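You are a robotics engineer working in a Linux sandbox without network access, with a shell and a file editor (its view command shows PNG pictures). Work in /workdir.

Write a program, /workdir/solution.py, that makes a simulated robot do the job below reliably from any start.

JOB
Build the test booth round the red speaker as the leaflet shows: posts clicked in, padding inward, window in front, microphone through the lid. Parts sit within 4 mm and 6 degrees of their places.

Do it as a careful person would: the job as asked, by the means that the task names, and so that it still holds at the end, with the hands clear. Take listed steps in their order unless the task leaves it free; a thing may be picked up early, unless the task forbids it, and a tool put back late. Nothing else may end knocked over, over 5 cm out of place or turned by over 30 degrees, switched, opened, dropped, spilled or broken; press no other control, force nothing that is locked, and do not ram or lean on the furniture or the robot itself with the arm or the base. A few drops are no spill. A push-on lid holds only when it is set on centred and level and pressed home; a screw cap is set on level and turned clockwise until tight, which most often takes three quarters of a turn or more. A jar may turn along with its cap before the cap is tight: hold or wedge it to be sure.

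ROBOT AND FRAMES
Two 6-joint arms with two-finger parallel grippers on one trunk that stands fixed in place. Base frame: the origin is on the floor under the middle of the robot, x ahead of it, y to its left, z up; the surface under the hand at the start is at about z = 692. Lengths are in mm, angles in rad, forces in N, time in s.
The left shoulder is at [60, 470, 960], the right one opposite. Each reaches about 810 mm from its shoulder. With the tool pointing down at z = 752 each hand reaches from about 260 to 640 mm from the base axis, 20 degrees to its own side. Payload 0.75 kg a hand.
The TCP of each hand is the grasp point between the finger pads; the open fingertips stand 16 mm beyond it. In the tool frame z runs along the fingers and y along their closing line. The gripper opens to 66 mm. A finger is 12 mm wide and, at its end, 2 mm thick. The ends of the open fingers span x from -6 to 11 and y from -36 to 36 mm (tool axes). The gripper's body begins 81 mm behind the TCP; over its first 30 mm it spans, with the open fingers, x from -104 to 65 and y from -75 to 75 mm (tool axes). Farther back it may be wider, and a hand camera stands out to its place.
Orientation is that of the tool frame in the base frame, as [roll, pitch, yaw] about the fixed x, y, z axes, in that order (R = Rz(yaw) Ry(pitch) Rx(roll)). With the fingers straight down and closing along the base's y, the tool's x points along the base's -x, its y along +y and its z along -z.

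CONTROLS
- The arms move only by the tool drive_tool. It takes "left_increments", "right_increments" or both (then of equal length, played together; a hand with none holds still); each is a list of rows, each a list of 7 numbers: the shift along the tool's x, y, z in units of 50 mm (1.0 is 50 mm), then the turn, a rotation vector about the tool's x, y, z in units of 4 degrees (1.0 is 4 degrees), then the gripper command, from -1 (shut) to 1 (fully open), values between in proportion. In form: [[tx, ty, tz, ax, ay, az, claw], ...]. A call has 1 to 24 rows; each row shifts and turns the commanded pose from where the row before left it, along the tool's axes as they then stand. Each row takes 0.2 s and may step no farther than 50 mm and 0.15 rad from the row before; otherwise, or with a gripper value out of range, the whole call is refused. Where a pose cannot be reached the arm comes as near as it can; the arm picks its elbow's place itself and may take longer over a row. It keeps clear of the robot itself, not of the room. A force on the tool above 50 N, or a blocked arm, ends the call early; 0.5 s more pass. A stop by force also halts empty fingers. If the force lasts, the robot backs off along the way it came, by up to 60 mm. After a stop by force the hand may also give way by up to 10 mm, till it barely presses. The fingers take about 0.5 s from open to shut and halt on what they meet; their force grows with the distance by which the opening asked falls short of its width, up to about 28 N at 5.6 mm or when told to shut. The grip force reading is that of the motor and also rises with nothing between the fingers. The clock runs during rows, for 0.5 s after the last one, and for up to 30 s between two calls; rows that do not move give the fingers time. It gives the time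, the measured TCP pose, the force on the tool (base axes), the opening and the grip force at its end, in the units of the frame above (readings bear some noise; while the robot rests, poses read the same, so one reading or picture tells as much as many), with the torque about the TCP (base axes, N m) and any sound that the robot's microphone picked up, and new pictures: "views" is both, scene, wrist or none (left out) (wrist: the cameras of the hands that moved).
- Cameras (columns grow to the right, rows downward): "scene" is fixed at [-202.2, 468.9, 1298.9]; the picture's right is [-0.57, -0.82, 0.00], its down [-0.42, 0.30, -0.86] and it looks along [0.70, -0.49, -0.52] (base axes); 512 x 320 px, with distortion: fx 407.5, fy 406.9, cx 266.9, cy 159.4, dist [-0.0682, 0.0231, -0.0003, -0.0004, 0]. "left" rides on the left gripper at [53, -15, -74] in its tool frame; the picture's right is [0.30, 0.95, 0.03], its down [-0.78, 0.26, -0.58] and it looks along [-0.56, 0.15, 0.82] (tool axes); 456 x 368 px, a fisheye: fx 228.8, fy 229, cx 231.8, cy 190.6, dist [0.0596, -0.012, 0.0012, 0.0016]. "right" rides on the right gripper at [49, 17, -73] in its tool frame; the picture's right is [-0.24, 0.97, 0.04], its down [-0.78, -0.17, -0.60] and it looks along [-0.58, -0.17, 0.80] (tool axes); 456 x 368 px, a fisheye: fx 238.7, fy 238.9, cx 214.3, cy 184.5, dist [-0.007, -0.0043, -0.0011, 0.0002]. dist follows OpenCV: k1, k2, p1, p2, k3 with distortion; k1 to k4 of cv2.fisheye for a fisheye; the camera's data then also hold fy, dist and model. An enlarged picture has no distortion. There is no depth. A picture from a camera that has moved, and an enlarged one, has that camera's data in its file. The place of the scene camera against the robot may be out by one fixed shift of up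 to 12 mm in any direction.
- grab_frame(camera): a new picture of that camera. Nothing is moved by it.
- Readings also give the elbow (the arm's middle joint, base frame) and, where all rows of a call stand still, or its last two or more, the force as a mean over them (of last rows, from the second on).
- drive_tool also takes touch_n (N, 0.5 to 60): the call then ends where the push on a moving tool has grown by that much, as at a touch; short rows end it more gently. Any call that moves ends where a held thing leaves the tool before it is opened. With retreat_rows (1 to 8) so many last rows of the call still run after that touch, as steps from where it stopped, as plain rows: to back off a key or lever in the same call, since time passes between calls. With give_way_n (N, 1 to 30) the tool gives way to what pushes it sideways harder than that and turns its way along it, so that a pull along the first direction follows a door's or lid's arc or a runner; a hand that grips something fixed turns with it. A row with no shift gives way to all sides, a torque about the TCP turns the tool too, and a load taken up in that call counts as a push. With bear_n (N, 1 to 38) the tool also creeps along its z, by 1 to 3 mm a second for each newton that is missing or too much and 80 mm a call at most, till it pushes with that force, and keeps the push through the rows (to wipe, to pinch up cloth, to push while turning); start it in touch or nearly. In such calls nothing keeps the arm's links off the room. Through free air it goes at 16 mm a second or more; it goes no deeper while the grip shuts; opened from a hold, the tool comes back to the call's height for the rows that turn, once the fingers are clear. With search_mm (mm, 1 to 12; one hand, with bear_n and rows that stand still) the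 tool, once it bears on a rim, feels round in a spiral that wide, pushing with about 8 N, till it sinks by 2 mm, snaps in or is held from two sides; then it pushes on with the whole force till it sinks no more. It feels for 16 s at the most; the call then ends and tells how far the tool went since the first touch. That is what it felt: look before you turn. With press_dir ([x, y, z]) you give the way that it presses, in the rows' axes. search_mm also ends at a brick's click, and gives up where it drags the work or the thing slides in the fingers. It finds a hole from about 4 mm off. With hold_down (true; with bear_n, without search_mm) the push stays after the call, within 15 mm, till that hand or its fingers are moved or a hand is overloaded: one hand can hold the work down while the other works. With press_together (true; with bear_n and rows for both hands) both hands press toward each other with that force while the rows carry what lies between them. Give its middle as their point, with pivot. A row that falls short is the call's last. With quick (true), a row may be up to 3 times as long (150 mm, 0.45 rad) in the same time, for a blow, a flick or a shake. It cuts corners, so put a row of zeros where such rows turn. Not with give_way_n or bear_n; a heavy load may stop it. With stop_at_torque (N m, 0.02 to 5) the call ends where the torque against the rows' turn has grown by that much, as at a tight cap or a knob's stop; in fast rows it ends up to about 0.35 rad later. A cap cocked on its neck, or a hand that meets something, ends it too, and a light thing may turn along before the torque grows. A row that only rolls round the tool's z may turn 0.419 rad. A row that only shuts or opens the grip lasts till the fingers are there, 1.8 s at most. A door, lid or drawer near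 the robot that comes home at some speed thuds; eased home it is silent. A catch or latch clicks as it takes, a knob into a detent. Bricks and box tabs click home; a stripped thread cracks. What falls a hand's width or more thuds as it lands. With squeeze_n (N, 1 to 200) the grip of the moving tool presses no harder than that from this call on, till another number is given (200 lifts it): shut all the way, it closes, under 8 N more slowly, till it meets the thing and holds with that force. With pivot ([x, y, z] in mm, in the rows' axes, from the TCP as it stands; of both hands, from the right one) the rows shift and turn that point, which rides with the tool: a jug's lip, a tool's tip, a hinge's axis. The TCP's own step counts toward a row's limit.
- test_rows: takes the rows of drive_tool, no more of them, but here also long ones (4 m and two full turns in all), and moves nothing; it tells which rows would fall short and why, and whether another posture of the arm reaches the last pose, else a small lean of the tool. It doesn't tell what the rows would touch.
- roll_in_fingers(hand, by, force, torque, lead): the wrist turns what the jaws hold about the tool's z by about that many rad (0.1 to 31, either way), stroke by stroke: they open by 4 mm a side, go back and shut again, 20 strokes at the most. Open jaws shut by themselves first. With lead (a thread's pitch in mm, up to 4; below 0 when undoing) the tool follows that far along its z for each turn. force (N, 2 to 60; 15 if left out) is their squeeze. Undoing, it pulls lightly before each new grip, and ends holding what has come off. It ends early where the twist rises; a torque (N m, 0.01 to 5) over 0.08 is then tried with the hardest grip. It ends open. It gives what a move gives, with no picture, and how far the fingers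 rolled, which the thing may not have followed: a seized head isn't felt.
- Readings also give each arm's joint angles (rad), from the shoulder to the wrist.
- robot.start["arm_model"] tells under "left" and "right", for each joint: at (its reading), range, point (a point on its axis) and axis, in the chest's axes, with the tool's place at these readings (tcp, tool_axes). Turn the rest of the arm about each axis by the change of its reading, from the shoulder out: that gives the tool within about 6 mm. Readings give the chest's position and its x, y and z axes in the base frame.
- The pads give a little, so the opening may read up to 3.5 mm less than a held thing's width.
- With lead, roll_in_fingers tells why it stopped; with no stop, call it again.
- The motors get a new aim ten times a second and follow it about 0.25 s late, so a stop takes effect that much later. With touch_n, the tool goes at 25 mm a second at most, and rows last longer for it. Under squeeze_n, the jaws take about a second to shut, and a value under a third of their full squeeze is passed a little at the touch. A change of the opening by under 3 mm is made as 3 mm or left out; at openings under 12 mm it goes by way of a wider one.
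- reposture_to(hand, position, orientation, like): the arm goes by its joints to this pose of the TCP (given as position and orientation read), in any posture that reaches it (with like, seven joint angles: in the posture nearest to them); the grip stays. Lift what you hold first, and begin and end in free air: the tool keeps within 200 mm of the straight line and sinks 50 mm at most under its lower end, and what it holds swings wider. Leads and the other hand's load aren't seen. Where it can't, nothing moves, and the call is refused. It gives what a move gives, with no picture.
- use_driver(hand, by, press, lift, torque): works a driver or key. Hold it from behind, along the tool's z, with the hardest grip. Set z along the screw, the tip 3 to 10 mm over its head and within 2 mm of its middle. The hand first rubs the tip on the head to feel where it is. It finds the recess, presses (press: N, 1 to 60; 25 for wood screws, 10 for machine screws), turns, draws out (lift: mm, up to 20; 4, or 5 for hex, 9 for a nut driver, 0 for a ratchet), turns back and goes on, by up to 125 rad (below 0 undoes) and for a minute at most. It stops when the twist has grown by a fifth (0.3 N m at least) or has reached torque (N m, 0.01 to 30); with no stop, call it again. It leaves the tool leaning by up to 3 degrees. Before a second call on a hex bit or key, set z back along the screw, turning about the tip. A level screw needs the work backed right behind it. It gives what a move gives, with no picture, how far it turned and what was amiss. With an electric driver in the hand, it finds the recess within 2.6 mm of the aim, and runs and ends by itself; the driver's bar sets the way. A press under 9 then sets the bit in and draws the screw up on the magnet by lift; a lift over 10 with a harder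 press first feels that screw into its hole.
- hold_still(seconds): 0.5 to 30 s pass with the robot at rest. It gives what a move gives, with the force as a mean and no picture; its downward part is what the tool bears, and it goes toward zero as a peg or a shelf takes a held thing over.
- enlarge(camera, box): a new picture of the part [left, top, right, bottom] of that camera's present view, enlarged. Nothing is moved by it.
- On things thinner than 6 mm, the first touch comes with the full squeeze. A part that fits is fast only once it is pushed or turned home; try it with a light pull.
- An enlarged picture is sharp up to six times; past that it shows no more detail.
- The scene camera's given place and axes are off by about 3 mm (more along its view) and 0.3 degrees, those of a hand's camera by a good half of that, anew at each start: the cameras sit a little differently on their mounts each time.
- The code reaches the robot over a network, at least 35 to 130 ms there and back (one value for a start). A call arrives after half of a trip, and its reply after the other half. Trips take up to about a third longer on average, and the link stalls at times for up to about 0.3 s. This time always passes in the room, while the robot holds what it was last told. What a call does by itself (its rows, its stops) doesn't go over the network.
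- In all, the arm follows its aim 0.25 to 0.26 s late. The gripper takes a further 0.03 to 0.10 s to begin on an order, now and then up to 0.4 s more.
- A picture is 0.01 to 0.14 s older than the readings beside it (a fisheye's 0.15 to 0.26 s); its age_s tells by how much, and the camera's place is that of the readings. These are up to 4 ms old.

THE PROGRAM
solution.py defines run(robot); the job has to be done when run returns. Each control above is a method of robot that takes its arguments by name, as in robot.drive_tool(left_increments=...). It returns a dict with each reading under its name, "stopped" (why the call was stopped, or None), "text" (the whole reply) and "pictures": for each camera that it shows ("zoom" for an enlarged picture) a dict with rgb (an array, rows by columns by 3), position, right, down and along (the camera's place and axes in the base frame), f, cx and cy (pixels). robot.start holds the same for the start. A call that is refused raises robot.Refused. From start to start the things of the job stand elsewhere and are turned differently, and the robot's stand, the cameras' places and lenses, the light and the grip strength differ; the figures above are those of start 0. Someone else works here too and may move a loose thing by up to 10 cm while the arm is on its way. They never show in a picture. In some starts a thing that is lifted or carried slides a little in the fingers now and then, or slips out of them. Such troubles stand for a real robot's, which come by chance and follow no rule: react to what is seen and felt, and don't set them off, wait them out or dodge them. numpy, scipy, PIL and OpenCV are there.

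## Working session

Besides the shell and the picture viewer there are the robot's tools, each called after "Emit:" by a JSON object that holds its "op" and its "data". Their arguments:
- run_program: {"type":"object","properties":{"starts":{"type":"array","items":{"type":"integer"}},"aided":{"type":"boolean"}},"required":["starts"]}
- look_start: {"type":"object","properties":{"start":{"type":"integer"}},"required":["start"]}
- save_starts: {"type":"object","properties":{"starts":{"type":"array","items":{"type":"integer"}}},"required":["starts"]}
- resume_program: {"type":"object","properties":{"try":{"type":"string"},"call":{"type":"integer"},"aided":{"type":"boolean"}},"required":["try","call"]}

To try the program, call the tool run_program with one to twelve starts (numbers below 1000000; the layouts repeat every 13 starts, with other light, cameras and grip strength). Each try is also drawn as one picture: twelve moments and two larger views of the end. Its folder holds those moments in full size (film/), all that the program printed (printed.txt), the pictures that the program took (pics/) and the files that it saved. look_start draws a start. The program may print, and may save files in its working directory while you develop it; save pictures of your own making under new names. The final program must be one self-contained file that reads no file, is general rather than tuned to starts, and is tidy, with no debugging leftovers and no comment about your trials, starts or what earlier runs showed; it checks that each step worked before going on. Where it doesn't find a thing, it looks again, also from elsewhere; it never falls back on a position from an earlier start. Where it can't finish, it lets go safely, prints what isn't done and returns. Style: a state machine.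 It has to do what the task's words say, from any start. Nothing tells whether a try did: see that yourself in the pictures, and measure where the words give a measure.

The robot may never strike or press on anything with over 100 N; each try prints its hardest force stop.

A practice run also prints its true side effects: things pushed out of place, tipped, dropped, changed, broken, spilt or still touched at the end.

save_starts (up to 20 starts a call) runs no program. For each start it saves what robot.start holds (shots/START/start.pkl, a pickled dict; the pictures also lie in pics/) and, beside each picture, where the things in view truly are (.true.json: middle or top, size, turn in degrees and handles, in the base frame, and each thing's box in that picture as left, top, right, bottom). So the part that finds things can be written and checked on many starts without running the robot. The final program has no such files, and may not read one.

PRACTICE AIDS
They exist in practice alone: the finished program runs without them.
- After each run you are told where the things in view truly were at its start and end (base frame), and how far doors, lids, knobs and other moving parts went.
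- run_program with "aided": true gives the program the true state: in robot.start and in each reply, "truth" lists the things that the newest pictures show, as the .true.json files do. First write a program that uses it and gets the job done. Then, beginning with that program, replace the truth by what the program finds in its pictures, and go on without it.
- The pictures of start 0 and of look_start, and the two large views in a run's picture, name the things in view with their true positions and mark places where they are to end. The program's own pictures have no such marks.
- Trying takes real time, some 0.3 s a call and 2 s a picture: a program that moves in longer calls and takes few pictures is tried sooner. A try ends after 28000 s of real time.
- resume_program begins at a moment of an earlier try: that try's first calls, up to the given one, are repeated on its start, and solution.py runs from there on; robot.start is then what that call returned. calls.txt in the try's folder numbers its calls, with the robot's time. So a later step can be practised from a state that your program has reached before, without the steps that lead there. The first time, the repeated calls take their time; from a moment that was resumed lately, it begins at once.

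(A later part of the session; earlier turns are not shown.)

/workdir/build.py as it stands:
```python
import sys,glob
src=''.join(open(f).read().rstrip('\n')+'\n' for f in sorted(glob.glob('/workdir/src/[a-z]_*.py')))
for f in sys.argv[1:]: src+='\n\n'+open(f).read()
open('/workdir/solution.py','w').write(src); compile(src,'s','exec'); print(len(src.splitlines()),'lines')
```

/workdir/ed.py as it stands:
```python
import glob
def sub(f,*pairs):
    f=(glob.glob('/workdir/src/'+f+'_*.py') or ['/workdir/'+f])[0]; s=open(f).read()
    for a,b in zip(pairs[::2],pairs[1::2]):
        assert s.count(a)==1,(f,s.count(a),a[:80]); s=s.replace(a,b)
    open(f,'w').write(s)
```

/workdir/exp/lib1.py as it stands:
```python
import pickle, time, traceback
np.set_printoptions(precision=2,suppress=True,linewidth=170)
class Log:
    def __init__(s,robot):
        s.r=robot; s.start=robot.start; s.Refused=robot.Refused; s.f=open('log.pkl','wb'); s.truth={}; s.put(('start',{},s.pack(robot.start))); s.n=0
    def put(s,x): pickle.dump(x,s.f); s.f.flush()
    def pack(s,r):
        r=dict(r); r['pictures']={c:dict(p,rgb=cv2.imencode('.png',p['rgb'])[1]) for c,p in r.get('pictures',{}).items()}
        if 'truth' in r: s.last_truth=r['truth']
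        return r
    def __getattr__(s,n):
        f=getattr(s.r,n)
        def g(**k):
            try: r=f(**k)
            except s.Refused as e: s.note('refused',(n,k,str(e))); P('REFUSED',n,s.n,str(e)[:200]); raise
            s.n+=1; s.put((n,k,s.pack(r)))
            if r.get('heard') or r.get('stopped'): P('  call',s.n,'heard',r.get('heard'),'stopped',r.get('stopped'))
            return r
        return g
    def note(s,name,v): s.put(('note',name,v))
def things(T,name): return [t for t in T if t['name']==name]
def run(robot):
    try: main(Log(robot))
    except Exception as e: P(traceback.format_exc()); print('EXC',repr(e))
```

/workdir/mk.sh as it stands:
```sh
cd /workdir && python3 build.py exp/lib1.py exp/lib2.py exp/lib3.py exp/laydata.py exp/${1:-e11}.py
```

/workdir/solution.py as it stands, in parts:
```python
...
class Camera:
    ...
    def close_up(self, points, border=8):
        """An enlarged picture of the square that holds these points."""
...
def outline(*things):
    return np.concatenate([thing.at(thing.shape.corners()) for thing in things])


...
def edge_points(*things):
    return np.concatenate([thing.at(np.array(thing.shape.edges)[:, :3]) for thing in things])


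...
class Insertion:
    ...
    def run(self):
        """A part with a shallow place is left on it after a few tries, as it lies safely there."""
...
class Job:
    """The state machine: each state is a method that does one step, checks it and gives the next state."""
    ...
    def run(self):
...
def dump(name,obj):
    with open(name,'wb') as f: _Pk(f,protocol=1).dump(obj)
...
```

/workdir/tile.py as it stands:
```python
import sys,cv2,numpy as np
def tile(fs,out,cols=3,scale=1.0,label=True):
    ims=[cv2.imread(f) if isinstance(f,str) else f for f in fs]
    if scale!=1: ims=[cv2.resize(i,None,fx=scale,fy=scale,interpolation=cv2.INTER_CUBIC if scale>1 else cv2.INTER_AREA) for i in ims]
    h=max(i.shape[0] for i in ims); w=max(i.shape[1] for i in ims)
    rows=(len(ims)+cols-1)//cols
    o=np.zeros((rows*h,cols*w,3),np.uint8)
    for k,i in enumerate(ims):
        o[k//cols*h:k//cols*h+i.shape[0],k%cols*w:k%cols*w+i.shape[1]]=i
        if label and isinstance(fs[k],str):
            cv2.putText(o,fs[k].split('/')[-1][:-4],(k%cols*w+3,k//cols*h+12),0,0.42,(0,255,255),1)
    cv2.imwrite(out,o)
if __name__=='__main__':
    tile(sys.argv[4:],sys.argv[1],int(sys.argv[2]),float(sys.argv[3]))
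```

```bash
cd /workdir && python3 -c "
from ed import sub
sub('l','close = camera.close_up(outline(*group), 14)','close = camera.close_up(points, 14)','camera.close_up(outline(*group), 14)]','camera.close_up(edge_points(*group), 14)]')"
cat > exp/e10.py <<'E'
def main(robot):
    j=Job(robot)
    def stop():
        j.bench.__dict__.pop('fit',None); j.refused=None; del j.choose; dump('job.pkl',j)
    j.choose=stop; j.run()
E
sh mk.sh e10; python3 -c "import ast;ast.parse(open('solution.py').read())"
```

```text
2360 lines
```

Emit:
{"op": "run_program", "data": {"starts": [39,40,41,42,43,44,45,46,47,49,50,51]}}

```text
start 39: the program ran to its end; ended at 209 s after 106 calls; force stops 0; side effects: none; picture: runs/021_start39/film.png
truly, at the start (base frame, mm): booth base middle [424.0, -31.0, 704.0], turned -170.0 degrees; sample block middle [378.0, -322.0, 706.0], turned 102.0 degrees; red speaker middle [362.0, -248.0, 722.0], turned 171.0 degrees; clear window middle [304.0, 230.0, 743.0], turned 102.0 degrees; padded wall middle [355.0, 241.0, 743.0], turned -78.0 degrees; padded wall middle [412.0, 253.0, 743.0], turned -78.0 degrees; padded wall middle [470.0, 266.0, 743.0], turned -78.0 degrees; booth lid middle [495.0, -302.0, 716.0], turned -159.0 degrees; measuring microphone middle [383.0, -389.0, 745.0], turned 94.0 degrees; corner post middle [328.0, 121.0, 759.0], turned 109.0 degrees; corner post middle [385.0, 133.0, 759.0], turned 102.0 degrees; corner post middle [443.0, 146.0, 759.0], turned -169.0 degrees; corner post middle [500.0, 158.0, 759.0], turned 102.0 degrees; wall rack middle [400.0, 205.0, 705.0], turned -78.0 degrees; lid board middle [462.0, -308.0, 709.0], turned -78.0 degrees; test booth leaflet middle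 [691.0, -40.0, 813.0], turned -79.0 degrees
truly, at the end (base frame, mm): booth base middle [424.0, -31.0, 704.0], turned -170.0 degrees; sample block middle [378.0, -322.0, 706.0], turned 102.0 degrees; red speaker middle [362.0, -248.0, 722.0], turned 171.0 degrees; clear window middle [304.0, 230.0, 743.0], turned 102.0 degrees; padded wall middle [355.0, 241.0, 743.0], turned -78.0 degrees; padded wall middle [412.0, 253.0, 743.0], turned -78.0 degrees; padded wall middle [470.0, 266.0, 743.0], turned -78.0 degrees; booth lid middle [495.0, -302.0, 716.0], turned -159.0 degrees; measuring microphone middle [383.0, -389.0, 745.0], turned 94.0 degrees; corner post middle [328.0, 121.0, 759.0], turned 109.0 degrees; corner post middle [385.0, 133.0, 759.0], turned 102.0 degrees; corner post middle [443.0, 146.0, 759.0], turned -169.0 degrees; corner post middle [500.0, 158.0, 759.0], turned 102.0 degrees; lid board middle [462.0, -308.0, 709.0], turned -78.0 degrees; test booth leaflet middle [691.0, -40.0, 813.0], turned -79.0 degrees
survey 106 cpu 13 19 [-1.  2.] [-0.21 -0.63] []

start 40: the program ran to its end; ended at 201 s after 107 calls; force stops 0; side effects: none; picture: runs/021_start40/film.png
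truly, at the start (base frame, mm): booth base middle [413.0, -289.0, 722.0], turned -42.0 degrees; sample block middle [222.0, -485.0, 724.0], turned 82.0 degrees; red speaker middle [245.0, -400.0, 740.0], turned -152.0 degrees; clear window middle [376.0, 39.0, 760.0], turned 80.0 degrees; padded wall middle [429.0, 30.0, 760.0], turned -100.0 degrees; padded wall middle [489.0, 19.0, 760.0], turned -100.0 degrees; padded wall middle [549.0, 9.0, 760.0], turned -100.0 degrees; booth lid middle [341.0, -538.0, 734.0], turned 88.0 degrees; measuring microphone middle [221.0, -559.0, 762.0], turned 124.0 degrees; corner post middle [357.0, -74.0, 776.0], turned 80.0 degrees; corner post middle [417.0, -85.0, 776.0], turned 80.0 degrees; corner post middle [476.0, -95.0, 776.0], turned 80.0 degrees; corner post middle [536.0, -105.0, 776.0], turned 80.0 degrees; test booth leaflet middle [657.0, -331.0, 832.0], turned -102.0 degrees; wall rack middle [459.0, -22.0, 722.0], turned -100.0 degrees; lid board middle [304.0, -513.0, 727.0], turned -106.0 degrees
truly, at the end (base frame, mm): booth base middle [413.0, -289.0, 722.0], turned -42.0 degrees; sample block middle [222.0, -485.0, 724.0], turned 82.0 degrees; red speaker middle [245.0, -400.0, 740.0], turned -152.0 degrees; clear window middle [376.0, 39.0, 760.0], turned 80.0 degrees; padded wall middle [429.0, 30.0, 760.0], turned -100.0 degrees; padded wall middle [489.0, 19.0, 760.0], turned -100.0 degrees; padded wall middle [549.0, 9.0, 760.0], turned -100.0 degrees; booth lid middle [341.0, -538.0, 734.0], turned 88.0 degrees; measuring microphone middle [221.0, -559.0, 762.0], turned 124.0 degrees; corner post middle [357.0, -74.0, 776.0], turned 80.0 degrees; corner post middle [417.0, -85.0, 776.0],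 turned 80.0 degrees; corner post middle [476.0, -95.0, 776.0], turned 80.0 degrees; corner post middle [536.0, -105.0, 776.0], turned 80.0 degrees; lid board middle [304.0, -513.0, 727.0], turned -106.0 degrees; test booth leaflet middle [657.0, -331.0, 832.0], turned -102.0 degrees
survey 107 cpu 13 19 [ 1. -1.] [-0.25 -0.57] []

start 41: the program ran to its end; ended at 337 s after 178 calls; force stops 0; side effects: none; picture: runs/021_start41/film.png
truly, at the start (base frame, mm): booth base middle [494.0, -63.0, 717.0], turned 12.0 degrees; sample block middle [438.0, -337.0, 719.0], turned -71.0 degrees; red speaker middle [428.0, -237.0, 735.0], turned 76.0 degrees; clear window middle [376.0, 260.0, 756.0], turned 97.0 degrees; padded wall middle [429.0, 267.0, 756.0], turned -83.0 degrees; padded wall middle [490.0, 274.0, 756.0], turned -83.0 degrees; padded wall middle [550.0, 282.0, 756.0], turned -83.0 degrees; booth lid middle [585.0, -298.0, 729.0], turned 104.0 degrees; measuring microphone middle [442.0, -414.0, 758.0], turned 76.0 degrees; corner post middle [390.0, 145.0, 772.0], turned 97.0 degrees; corner post middle [451.0, 153.0, 772.0], turned -180.0 degrees; corner post middle [511.0, 160.0, 772.0], turned 98.0 degrees; corner post middle [572.0, 168.0, 772.0], turned 97.0 degrees; wall rack middle [473.0, 226.0, 717.0], turned -83.0 degrees; lid board middle [530.0, -302.0, 722.0], turned -78.0 degrees; test booth leaflet middle [766.0, -2.0, 828.0], turned -84.0 degrees
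truly, at the end (base frame, mm): booth base middle [494.0, -63.0, 717.0], turned 12.0 degrees; sample block middle [438.0, -337.0, 719.0], turned -71.0 degrees; red speaker middle [428.0, -237.0, 735.0], turned 76.0 degrees; clear window middle [376.0, 260.0, 756.0], turned 97.0 degrees; padded wall middle [429.0, 267.0, 756.0], turned -83.0 degrees; padded wall middle [490.0, 274.0, 756.0], turned -83.0 degrees; padded wall middle [550.0, 282.0, 756.0], turned -83.0 degrees; booth lid middle [585.0, -298.0, 729.0], turned 104.0 degrees; measuring microphone middle [442.0, -414.0, 758.0], turned 76.0 degrees; corner post middle [390.0, 145.0, 772.0], turned 97.0 degrees; corner post middle [451.0, 153.0, 772.0], turned -180.0 degrees; corner post middle [511.0, 160.0, 772.0], turned 98.0 degrees; corner post middle [572.0, 168.0, 772.0], turned 97.0 degrees; lid board middle [530.0, -302.0, 722.0], turned -78.0 degrees; test booth leaflet middle [766.0, -2.0, 828.0], turned -84.0 degrees
Setback: it does not show which pane is the window
survey 178 cpu 20 19 [2. 2.] [-0.33  0.59] []

start 42: the program ran to its end; ended at 240 s after 118 calls; force stops 0; side effects: none; picture: runs/021_start42/film.png
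truly, at the start (base frame, mm): booth base middle [515.0, 8.0, 706.0], turned 81.0 degrees; sample block middle [380.0, -240.0, 709.0], turned 95.0 degrees; red speaker middle [389.0, -154.0, 724.0], turned 27.0 degrees; clear window middle [363.0, 267.0, 744.0], turned 106.0 degrees; padded wall middle [413.0, 282.0, 744.0], turned -74.0 degrees; padded wall middle [469.0, 298.0, 744.0], turned -74.0 degrees; padded wall middle [526.0, 315.0, 744.0], turned -74.0 degrees; booth lid middle [500.0, -266.0, 718.0], turned 78.0 degrees; measuring microphone middle [350.0, -341.0, 746.0], turned 133.0 degrees; corner post middle [394.0, 160.0, 759.0], turned 106.0 degrees; corner post middle [451.0, 177.0, 759.0], turned -80.0 degrees; corner post middle [507.0, 193.0, 759.0], turned -79.0 degrees; corner post middle [563.0, 210.0, 759.0], turned -167.0 degrees; wall rack middle [461.0, 249.0, 707.0], turned -74.0 degrees; lid board middle [456.0, -252.0, 711.0], turned -96.0 degrees
truly, at the end (base frame, mm): booth base middle [515.0, 8.0, 706.0], turned 81.0 degrees; sample block middle [380.0, -240.0, 709.0], turned 95.0 degrees; red speaker middle [389.0, -154.0, 724.0], turned 27.0 degrees; clear window middle [363.0, 267.0, 744.0], turned 106.0 degrees; padded wall middle [413.0, 282.0, 744.0], turned -74.0 degrees; padded wall middle [469.0, 298.0, 744.0], turned -74.0 degrees; padded wall middle [526.0, 315.0, 744.0], turned -74.0 degrees; booth lid middle [500.0, -266.0, 718.0], turned 78.0 degrees; measuring microphone middle [350.0, -341.0, 746.0], turned 133.0 degrees; corner post middle [394.0, 160.0, 759.0], turned 106.0 degrees; corner post middle [451.0, 177.0, 759.0], turned -80.0 degrees; corner post middle [507.0, 193.0, 759.0], turned -79.0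 degrees; corner post middle [563.0, 210.0, 759.0], turned -167.0 degrees; wall rack middle [461.0, 249.0, 707.0], turned -74.0 degrees; lid board middle [456.0, -252.0, 711.0], turned -96.0 degrees; test booth leaflet middle [731.0, -52.0, 815.0], turned -87.0 degrees
survey 118 cpu 20 19 [4. 0.] [-0.03 -0.24] []

start 43: the program ran to its end; ended at 186 s after 104 calls; force stops 0; side effects: none; picture: runs/021_start43/film.png
truly, at the start (base frame, mm): booth base middle [421.0, -214.0, 755.0], turned -7.0 degrees; sample block middle [393.0, -476.0, 758.0], turned -115.0 degrees; red speaker middle [405.0, -379.0, 775.0], turned 132.0 degrees; clear window middle [339.0, 115.0, 797.0], turned 97.0 degrees; padded wall middle [398.0, 122.0, 797.0], turned -83.0 degrees; padded wall middle [465.0, 131.0, 797.0], turned -83.0 degrees; padded wall middle [532.0, 139.0, 797.0], turned -83.0 degrees; booth lid middle [561.0, -496.0, 768.0], turned 141.0 degrees; measuring microphone middle [409.0, -559.0, 799.0], turned 33.0 degrees; corner post middle [355.0, -12.0, 814.0], turned 104.0 degrees; corner post middle [422.0, -4.0, 814.0], turned 97.0 degrees; corner post middle [489.0, 5.0, 814.0], turned 97.0 degrees; corner post middle [556.0, 13.0, 814.0], turned -85.0 degrees; wall rack middle [447.0, 77.0, 756.0], turned -83.0 degrees; lid board middle [496.0, -481.0, 760.0], turned -98.0 degrees; test booth leaflet middle [775.0, -117.0, 872.0], turned -81.0 degrees
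truly, at the end (base frame, mm): booth base middle [421.0, -214.0, 755.0], turned -7.0 degrees; sample block middle [393.0, -476.0, 758.0], turned -115.0 degrees; red speaker middle [405.0, -379.0, 775.0], turned 132.0 degrees; clear window middle [339.0, 115.0, 797.0], turned 97.0 degrees; padded wall middle [398.0, 122.0, 797.0], turned -83.0 degrees; padded wall middle [465.0, 131.0, 797.0], turned -83.0 degrees; padded wall middle [532.0, 139.0, 797.0], turned -83.0 degrees; booth lid middle [561.0, -496.0, 768.0], turned 141.0 degrees; measuring microphone middle [409.0, -559.0, 799.0], turned 33.0 degrees; corner post middle [355.0, -12.0, 814.0], turned 104.0 degrees; corner post middle [422.0, -4.0, 814.0], turned 97.0 degrees; corner post middle [489.0, 5.0, 814.0], turned 97.0 degrees; corner post middle [556.0, 13.0, 814.0], turned -85.0 degrees; lid board middle [496.0, -481.0, 760.0], turned -98.0 degrees
survey 104 cpu 13 19 [ 3. -2.] [-0.19  0.21] []

start 44: the program ran to its end; ended at 213 s after 109 calls; force stops 0; side effects: none; picture: runs/021_start44/film.png
truly, at the start (base frame, mm): booth base middle [523.0, -84.0, 789.0], turned -177.0 degrees; sample block middle [393.0, -340.0, 792.0], turned -100.0 degrees; red speaker middle [404.0, -264.0, 809.0], turned -39.0 degrees; clear window middle [457.0, 235.0, 832.0], turned 81.0 degrees; padded wall middle [510.0, 226.0, 831.0], turned -99.0 degrees; padded wall middle [570.0, 216.0, 831.0], turned -99.0 degrees; padded wall middle [630.0, 206.0, 831.0], turned -99.0 degrees; booth lid middle [509.0, -366.0, 802.0], turned 88.0 degrees; measuring microphone middle [346.0, -428.0, 833.0], turned -127.0 degrees; corner post middle [438.0, 121.0, 849.0], turned 81.0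 degrees; corner post middle [498.0, 111.0, 849.0], turned 81.0 degrees; corner post middle [558.0, 101.0, 849.0], turned 81.0 degrees; corner post middle [618.0, 91.0, 849.0], turned 173.0 degrees; wall rack middle [540.0, 174.0, 790.0], turned -99.0 degrees; lid board middle [464.0, -353.0, 795.0], turned -98.0 degrees
truly, at the end (base frame, mm): booth base middle [523.0, -84.0, 789.0], turned -177.0 degrees; sample block middle [393.0, -340.0, 792.0], turned -100.0 degrees; red speaker middle [404.0, -264.0, 809.0], turned -39.0 degrees; clear window middle [457.0, 235.0, 832.0], turned 81.0 degrees; padded wall middle [510.0, 226.0, 831.0], turned -99.0 degrees; padded wall middle [570.0, 216.0, 831.0], turned -99.0 degrees; padded wall middle [630.0, 206.0, 831.0], turned -99.0 degrees; booth lid middle [509.0, -366.0, 802.0], turned 88.0 degrees; measuring microphone middle [346.0, -428.0, 833.0], turned -127.0 degrees; corner post middle [438.0, 121.0, 849.0], turned 81.0 degrees; corner post middle [498.0, 111.0, 849.0], turned 81.0 degrees; corner post middle [558.0, 101.0, 849.0], turned 81.0 degrees; corner post middle [618.0, 91.0, 849.0], turned 173.0 degrees; lid board middle [464.0, -353.0, 795.0], turned -98.0 degrees; test booth leaflet middle [765.0, -105.0, 910.0], turned -96.0 degrees
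survey 109 cpu 15 19 [ 1. -3.] [0.03 0.1 ] []

start 45: the program ran to its end; ended at 210 s after 112 calls; force stops 0; side effects: none; picture: runs/021_start45/film.png
truly, at the start (base frame, mm): booth base middle [467.0, -157.0, 820.0], turned 18.0 degrees; sample block middle [431.0, -391.0, 823.0], turned 100.0 degrees; red speaker middle [437.0, -310.0, 841.0], turned -27.0 degrees; clear window middle [365.0, 113.0, 865.0], turned 110.0 degrees; padded wall middle [414.0, 131.0, 864.0], turned -70.0 degrees; padded wall middle [470.0, 151.0, 864.0], turned -70.0 degrees; padded wall middle [526.0, 171.0, 864.0], turned -70.0 degrees; booth lid middle [565.0, -381.0, 834.0], turned -173.0 degrees; measuring microphone middle [430.0, -458.0, 867.0], turned -68.0 degrees; corner post middle [403.0, 8.0, 882.0], turned 20.0 degrees; corner post middle [458.0, 28.0, 882.0], turned 110.0 degrees; corner post middle [514.0, 48.0, 882.0], turned 110.0 degrees; corner post middle [570.0, 68.0, 882.0], turned 110.0 degrees; wall rack middle [464.0, 101.0, 821.0], turned -70.0 degrees; lid board middle [515.0, -380.0, 826.0], turned -80.0 degrees
truly, at the end (base frame, mm): booth base middle [467.0, -157.0, 820.0], turned 18.0 degrees; sample block middle [431.0, -391.0, 823.0], turned 100.0 degrees; red speaker middle [437.0, -310.0, 841.0], turned -27.0 degrees; clear window middle [365.0, 113.0, 865.0], turned 110.0 degrees; padded wall middle [414.0, 131.0, 864.0], turned -70.0 degrees; padded wall middle [470.0, 151.0, 864.0], turned -70.0 degrees; padded wall middle [526.0, 171.0, 864.0], turned -70.0 degrees; booth lid middle [565.0, -381.0, 834.0], turned -173.0 degrees; measuring microphone middle [430.0, -458.0, 867.0], turned -68.0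 degrees; corner post middle [403.0, 8.0, 882.0], turned 20.0 degrees; corner post middle [458.0, 28.0, 882.0], turned 110.0 degrees; corner post middle [514.0, 48.0, 882.0], turned 110.0 degrees; corner post middle [570.0, 68.0, 882.0], turned 110.0 degrees; lid board middle [515.0, -380.0, 826.0], turned -80.0 degrees; test booth leaflet middle [810.0, -188.0, 946.0], turned -78.0 degrees
survey 112 cpu 14 19 [4. 1.] [0.03 0.27] ['padded wall 4 0']

start 46: the program ran to its end; ended at 195 s after 114 calls; force stops 0; side effects: none; picture: runs/021_start46/film.png
truly, at the start (base frame, mm): booth base middle [561.0, -121.0, 801.0], turned -162.0 degrees; sample block middle [448.0, -473.0, 804.0], turned -114.0 degrees; red speaker middle [473.0, -394.0, 821.0], turned -87.0 degrees; clear window middle [373.0, 150.0, 844.0], turned 104.0 degrees; padded wall middle [430.0, 164.0, 844.0], turned -76.0 degrees; padded wall middle [495.0, 180.0, 844.0], turned -76.0 degrees; padded wall middle [559.0, 196.0, 844.0], turned -76.0 degrees; booth lid middle [597.0, -509.0, 814.0], turned -102.0 degrees; measuring microphone middle [441.0, -545.0, 846.0], turned -54.0 degrees; corner post middle [403.0, 28.0, 862.0], turned -75.0 degrees; corner post middle [468.0, 44.0, 862.0], turned -170.0 degrees; corner post middle [532.0, 60.0, 862.0], turned -169.0 degrees; corner post middle [596.0, 76.0, 862.0], turned 104.0 degrees; wall rack middle [483.0, 125.0, 802.0], turned -76.0 degrees
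truly, at the end (base frame, mm): booth base middle [561.0, -121.0, 801.0], turned -162.0 degrees; sample block middle [448.0, -473.0, 804.0], turned -114.0 degrees; red speaker middle [473.0, -394.0, 821.0], turned -87.0 degrees; clear window middle [373.0, 150.0, 844.0], turned 104.0 degrees; padded wall middle [430.0, 164.0, 844.0], turned -76.0 degrees; padded wall middle [495.0, 180.0, 844.0], turned -76.0 degrees; padded wall middle [559.0, 196.0, 844.0], turned -76.0 degrees; booth lid middle [597.0, -509.0, 814.0], turned -102.0 degrees; measuring microphone middle [441.0, -545.0, 846.0], turned -54.0 degrees; corner post middle [403.0, 28.0, 862.0], turned -75.0 degrees; corner post middle [468.0, 44.0, 862.0], turned -170.0 degrees; corner post middle [532.0, 60.0, 862.0], turned -169.0 degrees; corner post middle [596.0, 76.0, 862.0], turned 104.0 degrees; lid board middle [541.0, -495.0, 807.0], turned -100.0 degrees; test booth leaflet middle [825.0, -24.0, 926.0], turned -94.0 degrees; wall rack middle [483.0, 125.0, 802.0], turned -76.0 degrees
survey 114 cpu 15 19 [-1.  1.] [ 0.06 -0.14] []

start 47: the program ran to its end; ended at 230 s after 114 calls; force stops 0; side effects: none; picture: runs/021_start47/film.png
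truly, at the start (base frame, mm): booth base middle [323.0, 27.0, 701.0], turned 106.0 degrees; sample block middle [297.0, -234.0, 704.0], turned 98.0 degrees; red speaker middle [287.0, -159.0, 719.0], turned -108.0 degrees; clear window middle [254.0, 291.0, 740.0], turned 99.0 degrees; padded wall middle [305.0, 299.0, 740.0], turned -81.0 degrees; padded wall middle [363.0, 308.0, 740.0], turned -81.0 degrees; padded wall middle [421.0, 317.0, 740.0], turned -81.0 degrees; booth lid middle [426.0, -200.0, 713.0], turned 7.0 degrees; measuring microphone middle [330.0, -313.0, 742.0], turned 7.0 degrees; corner post middle [271.0, 181.0, 756.0], turned -169.0 degrees; corner post middle [329.0, 190.0, 756.0], turned 98.0 degrees; corner post middle [387.0, 199.0, 756.0], turned 99.0 degrees; corner post middle [445.0, 208.0, 756.0], turned -177.0 degrees; test booth leaflet middle [611.0, 66.0, 810.0], turned -82.0 degrees; wall rack middle [348.0, 261.0, 702.0], turned -81.0 degrees; lid board middle [381.0, -227.0, 706.0], turned -82.0 degrees
truly, at the end (base frame, mm): booth base middle [323.0, 27.0, 701.0], turned 106.0 degrees; sample block middle [297.0, -234.0, 704.0], turned 98.0 degrees; red speaker middle [287.0, -159.0, 719.0], turned -108.0 degrees; clear window middle [254.0, 291.0, 740.0], turned 99.0 degrees; padded wall middle [305.0, 299.0, 740.0], turned -81.0 degrees; padded wall middle [363.0, 308.0, 740.0], turned -81.0 degrees; padded wall middle [421.0, 317.0, 740.0], turned -81.0 degrees; booth lid middle [426.0, -200.0, 713.0], turned 7.0 degrees; measuring microphone middle [330.0, -313.0, 742.0], turned 7.0 degrees; corner post middle [271.0, 181.0, 756.0], turned -169.0 degrees; corner post middle [329.0, 190.0, 756.0], turned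 98.0 degrees; corner post middle [387.0, 199.0, 756.0], turned 99.0 degrees; corner post middle [445.0, 208.0, 756.0], turned -177.0 degrees; lid board middle [381.0, -227.0, 706.0], turned -82.0 degrees
survey 114 cpu 15 19 [ 2. -2.] [-0.14 -0.25] []

start 49: the program ran to its end; ended at 200 s after 102 calls; force stops 0; side effects: none; picture: runs/021_start49/film.png
truly, at the start (base frame, mm): booth base middle [473.0, -73.0, 797.0], turned 162.0 degrees; sample block middle [332.0, -331.0, 800.0], turned 108.0 degrees; red speaker middle [385.0, -230.0, 818.0], turned -66.0 degrees; clear window middle [426.0, 252.0, 843.0], turned 95.0 degrees; padded wall middle [486.0, 257.0, 843.0], turned -85.0 degrees; padded wall middle [553.0, 264.0, 843.0], turned -85.0 degrees; padded wall middle [620.0, 270.0, 843.0], turned -85.0 degrees; booth lid middle [501.0, -351.0, 811.0], turned 174.0 degrees; measuring microphone middle [337.0, -414.0, 845.0], turned -97.0 degrees; corner post middle [438.0, 125.0, 862.0], turned 95.0 degrees; corner post middle [505.0, 131.0, 862.0], turned 95.0 degrees; corner post middle [572.0, 137.0, 862.0], turned 99.0 degrees; corner post middle [639.0, 143.0, 862.0], turned -84.0 degrees; wall rack middle [532.0, 210.0, 798.0], turned -85.0 degrees; lid board middle [469.0, -360.0, 803.0], turned -102.0 degrees
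truly, at the end (base frame, mm): booth base middle [473.0, -73.0, 797.0], turned 162.0 degrees; sample block middle [332.0, -331.0, 800.0], turned 108.0 degrees; red speaker middle [385.0, -230.0, 818.0], turned -66.0 degrees; clear window middle [426.0, 252.0, 843.0], turned 95.0 degrees; padded wall middle [486.0, 257.0, 843.0], turned -85.0 degrees; padded wall middle [553.0, 264.0, 843.0], turned -85.0 degrees; padded wall middle [620.0, 270.0, 843.0], turned -85.0 degrees; booth lid middle [501.0, -351.0, 811.0], turned 174.0 degrees; measuring microphone middle [337.0, -414.0, 845.0], turned -97.0 degrees; corner post middle [438.0, 125.0, 862.0], turned 95.0 degrees; corner post middle [505.0, 131.0, 862.0], turned 95.0 degrees; corner post middle [572.0, 137.0, 862.0], turned 99.0 degrees; corner post middle [639.0, 143.0, 862.0], turned -84.0 degrees; wall rack middle [532.0, 210.0, 798.0], turned -85.0 degrees; lid board middle [469.0, -360.0, 803.0], turned -102.0 degrees; test booth leaflet middle [825.0, -63.0, 928.0], turned -94.0 degrees
survey 102 cpu 12 19 [ 5. -1.] [ 0.1  -1.27] []

start 50: the program ran to its end; ended at 541 s after 259 calls; force stops 0; side effects: none; picture: runs/021_start50/film.png
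truly, at the start (base frame, mm): booth base middle [482.0, -227.0, 783.0], turned -84.0 degrees; sample block middle [393.0, -487.0, 785.0], turned 100.0 degrees; red speaker middle [389.0, -402.0, 802.0], turned -38.0 degrees; clear window middle [424.0, 91.0, 824.0], turned 90.0 degrees; padded wall middle [477.0, 91.0, 824.0], turned -90.0 degrees; padded wall middle [537.0, 91.0, 824.0], turned -90.0 degrees; padded wall middle [597.0, 90.0, 824.0], turned -90.0 degrees; booth lid middle [515.0, -480.0, 795.0], turned 85.0 degrees; measuring microphone middle [365.0, -594.0, 826.0], turned 105.0 degrees; corner post middle [423.0, -23.0, 841.0], turned 96.0 degrees; corner post middle [483.0, -23.0, 841.0], turned -97.0 degrees; corner post middle [543.0, -23.0, 841.0], turned 90.0 degrees; corner post middle [603.0, -23.0, 841.0], turned 90.0 degrees; wall rack middle [515.0, 45.0, 784.0], turned -90.0 degrees; lid board middle [472.0, -504.0, 788.0], turned -90.0 degrees
truly, at the end (base frame, mm): booth base middle [482.0, -227.0, 783.0], turned -84.0 degrees; sample block middle [393.0, -487.0, 785.0], turned 100.0 degrees; red speaker middle [389.0, -402.0, 802.0], turned -38.0 degrees; clear window middle [424.0, 91.0, 824.0], turned 90.0 degrees; padded wall middle [477.0, 91.0, 824.0], turned -90.0 degrees; padded wall middle [537.0, 91.0, 824.0], turned -90.0 degrees; padded wall middle [597.0, 90.0, 824.0], turned -90.0 degrees; booth lid middle [515.0, -480.0, 795.0], turned 85.0 degrees; measuring microphone middle [365.0, -594.0, 826.0], turned 105.0 degrees; corner post middle [423.0, -23.0, 841.0], turned 96.0 degrees; corner post middle [483.0, -23.0, 841.0], turned -97.0 degrees; corner post middle [543.0, -23.0, 841.0], turned 90.0 degrees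; corner post middle [603.0, -23.0, 841.0], turned 90.0 degrees; lid board middle [472.0, -504.0, 788.0], turned -90.0 degrees
Setback: it does not show which pane is the window
Setback: it does not show which pane is the window
survey 259 cpu 27 19 [9. 0.] [-0.17  0.18] ['post 1 3']

start 51: the program ran to its end; ended at 212 s after 117 calls; force stops 0; side effects: none; picture: runs/021_start51/film.png
truly, at the start (base frame, mm): booth base middle [523.0, -202.0, 785.0], turned 88.0 degrees; sample block middle [373.0, -534.0, 788.0], turned -83.0 degrees; red speaker middle [348.0, -442.0, 804.0], turned 166.0 degrees; clear window middle [399.0, 140.0, 826.0], turned 88.0 degrees; padded wall middle [457.0, 138.0, 826.0], turned -92.0 degrees; padded wall middle [523.0, 137.0, 826.0], turned -92.0 degrees; padded wall middle [589.0, 135.0, 826.0], turned -92.0 degrees; booth lid middle [516.0, -529.0, 798.0], turned 177.0 degrees; measuring microphone middle [358.0, -624.0, 828.0], turned 103.0 degrees; corner post middle [395.0, 15.0, 843.0], turned 88.0 degrees; corner post middle [461.0, 13.0, 843.0], turned 88.0 degrees; corner post middle [527.0, 11.0, 843.0], turned -177.0 degrees; corner post middle [593.0, 9.0, 843.0], turned 84.0 degrees; wall rack middle [497.0, 87.0, 786.0], turned -92.0 degrees
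truly, at the end (base frame, mm): booth base middle [523.0, -202.0, 785.0], turned 88.0 degrees; sample block middle [373.0, -534.0, 788.0], turned -83.0 degrees; red speaker middle [348.0, -442.0, 804.0], turned 166.0 degrees; clear window middle [399.0, 140.0, 826.0], turned 88.0 degrees; padded wall middle [457.0, 138.0, 826.0], turned -92.0 degrees; padded wall middle [523.0, 137.0, 826.0], turned -92.0 degrees; padded wall middle [589.0, 135.0, 826.0], turned -92.0 degrees; booth lid middle [516.0, -529.0, 798.0], turned 177.0 degrees; measuring microphone middle [358.0, -624.0, 828.0], turned 103.0 degrees; corner post middle [395.0, 15.0, 843.0], turned 88.0 degrees; corner post middle [461.0, 13.0, 843.0], turned 88.0 degrees; corner post middle [527.0, 11.0, 843.0], turned -177.0 degrees; corner post middle [593.0, 9.0, 843.0], turned 84.0 degrees; lid board middle [456.0, -537.0, 790.0], turned -92.0 degrees
survey 117 cpu 14 18 [2. 3.] [-0.14 -0.3 ] []
```

```bash
cd /workdir && for s in 39 40 41 42 43 44 45 46 47 49 50 51; do echo -n "$s: "; grep -e greens runs/021_start$s/dbg.txt | cut -c9-| tr '\n' ' '; echo -n " FAILED:"; grep FAILED runs/021_start$s/dbg.txt | awk '{printf " %s%s:%s",$1,$2,($1=="seek"?$5:$4)}'; echo; done; grep -h -e 'cmp holder' -e 'cmp micro' runs/021*/dbg.txt | cut -c6- | paste - -
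```

```text
39:  [-0.22  0.2   0.26  0.34]  FAILED:
40:  [-0.13  0.31  0.34  0.39]  FAILED: seek35:holder
41:  [-0.12  0.17 -0.18  0.27]  [-0.11  0.3  -0.23  0.29]  [-0.11  0.23 -0.24  0.38]  [-0.12  0.31 -0.24  0.34]  [-0.12  0.16  0.24  0.3 ]  FAILED:
42:  [-0.28  0.33  0.43  0.5 ]  FAILED: seek20:rack seek21:rack seek22:rack
43:  [-0.23  0.19  0.26  0.33]  FAILED: fit36:holder
44:  [-0.14  0.32  0.36  0.36]  FAILED: seek20:rack
45:  [0.01 0.35 0.34 0.42]  FAILED: seek36:holder
46:  [-0.06  0.41  0.43  0.39]  FAILED: seek20:rack seek37:holder
47:  [-0.11  0.23  0.31  0.35]  FAILED: fit32:speaker
49:  [-0.13  0.21  0.27  0.29]  FAILED:
50:  [-0.13  0.39 -0.22  0.39]  [-0.12  0.38  0.04  0.37]  [-0.11  0.41 -0.27  0.41]  [-0.14 -0.3   0.38  0.38]  [-0.12 -0.31  0.41  0.36]  [-0.12 -0.3   0.37  0.42]  [-0.13 -0.3   0.43  0.39]  [-0.12  0.31  0.37  0.43]  FAILED:
51:  [-0.12  0.24  0.28  0.33]  FAILED: seek35:holder seek36:holder seek37:holder
 microphone 2.9 0.0 [-106.66  -69.8     1.12]	 holder [-95.06 -90.6   -0.49]
 microphone 0.2 0.0 [-74.28 -73.17   1.74]	 holder [-95.49 -90.31   0.11]
 microphone 0.9 0.0 [-118.59  -99.94    0.85]	 holder [-95.69 -90.53  -0.33]
 microphone 1.4 0.0 [-107.11 -113.62    1.71]	 holder [-95.09 -91.14  -0.84]
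 microphone 1.1 -0.0 [-73.44 -87.73   1.27]	 holder [-95.5  -89.41  -0.62]
 microphone 3.7 0.0 [-115.95  -99.5     1.31]	 holder [-95.95 -89.96  -0.17]
 microphone 0.7 -0.0 [-110.32  -68.77    0.96]	 holder [-95.96 -89.38  -0.6 ]
 microphone 0.4 0.0 [-90.04 -66.2    0.93]	 holder [-95.05 -89.6   -0.25]
 microphone 1.9 -0.0 [-71.11 -88.57   1.77]	 holder [-95.24 -90.19  -0.41]
 microphone 1.8 0.0 [-114.46  -81.25    0.78]	 holder [-96.2  -90.99  -0.36]
 microphone 0.9 0.0 [-115.78  -99.64    1.45]	 holder [-95.12 -90.57  -0.54]
 microphone 2.3 -0.0 [-94.59 -90.7    0.75]	
```

```bash
cd /workdir && grep -e rack runs/021_start41/dbg.txt runs/021_start50/dbg.txt | cut -c14-130; rm -f v/a.png; python3 tile.py v/a.png 3 1 runs/021_start41/f02{0,1,2}_0.jpg runs/021_start50/f02{0,1,2}_0.jpg runs/021_start42/f02{0,1}_0.jpg runs/021_start51/f035_0.jpg
```

```text
t41/dbg.txt:  seek 20 found seek rack 0.99/93 all 0.85 chi 12 [474. 227. 728.] 7 2.3s call 60
t41/dbg.txt:  fit 21 ok rack 1.00/118 all 0.86 chi 4 [-0.3 -0.1 -0.1] [-0.  -0.   0.1] call 62
t41/dbg.txt:  fit 22 ok rack 0.99/106 all 0.89 chi 15 [-0.1 -0.   0. ] [-0.  0. -0.] call 64
t41/dbg.txt:  fit 23 ok rack 1.00/76 all 0.87 chi 8 [ 0.4 -0.2  0.1] [ 0.  0. -0.] call 66
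t41/dbg.txt:  fit 24 ok rack 1.00/52 all 0.87 chi 5 [ 0.1 -0.  -0.1] [ 0.  0. -0.] call 68
t41/dbg.txt:  fit 25 ok rack 0.91/117 all 0.88 chi 2 [0.  0.  0.1] [-0. -0. -0.] call 71
t41/dbg.txt:  seek 45 found seek rack 0.94/128 all 0.96 chi 14 [474. 228. 727.] 7 2.0s call 131
t41/dbg.txt:  fit 46 ok rack 1.00/115 all 0.96 chi 3 [ 0.1  0.  -0. ] [-0.  -0.  -0.1] call 133
t41/dbg.txt:  fit 47 ok rack 1.00/93 all 0.94 chi 5 [ 0.3 -0.1 -0.1] [ 0.  0. -0.] call 135
t41/dbg.txt:  cmp rack 0.5 0.2 
t50/dbg.txt:  seek 20 found seek rack 0.98/151 all 0.93 chi 14 [523.  46. 795.] 0 1.9s call 62
t50/dbg.txt:  fit 21 ok rack 1.00/123 all 0.90 chi 7 [-0.  -1.8 -0.1] [-0.   0.   0.1] call 64
t50/dbg.txt:  fit 22 ok rack 1.00/80 all 0.83 chi 11 [-0.3  0.8  0.1] [-0.  -0.  -0.1] call 67
t50/dbg.txt:  fit 23 ok rack 0.99/146 all 0.89 chi 4 [-0.1  0.2 -0. ] [ 0. -0. -0.] call 69
t50/dbg.txt:  fit 24 ok rack 1.00/101 all 0.90 chi 4 [0.2 0.1 0.1] [0. 0. 0.] call 71
t50/dbg.txt:  fit 25 ok rack 1.00/153 all 0.89 chi 3 [ 0.1 -0.1  0.1] [-0.  0. -0.] call 73
t50/dbg.txt:  seek 45 found seek rack 1.00/115 all 0.86 chi 12 [524.  47. 794.] 0 2.2s call 137
t50/dbg.txt:  fit 46 ok rack 1.00/85 all 0.84 chi 10 [-0.2  0.4  0.1] [-0.  0.  0.] call 139
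t50/dbg.txt:  fit 47 ok rack 1.00/128 all 0.89 chi 5 [ 0.1 -0.4  0.2] [ 0.  0. -0.] call 141
t50/dbg.txt:  fit 48 ok rack 1.00/86 all 0.88 chi 3 [0.2 0.1 0. ] [0. 0. 0.] call 143
t50/dbg.txt:  fit 49 ok rack 1.00/59 all 0.83 chi 3 [ 0.   0.2 -0.1] [ 0.  0. -0.] call 145
t50/dbg.txt:  fit 50 ok rack 1.00/68 all 0.91 chi 5 [-0.  0.  0.] [-0. -0. -0.] call 147
t50/dbg.txt:  seek 70 found seek rack 1.00/161 all 0.97 chi 16 [523.  46. 795.] 0 2.0s call 212
t50/dbg.txt:  fit 71 ok rack 0.97/65 all 0.95 chi 5 [ 0.1 -0.3  0.1] [0. 0. 0.] call 214
t50/dbg.txt:  fit 72 ok rack 1.00/66 all 0.94 chi 4 [-0.1  0.5 -0. ] [0. 0. 0.] call 216
t50/dbg.txt:  cmp rack 0.5 -0.2 
```

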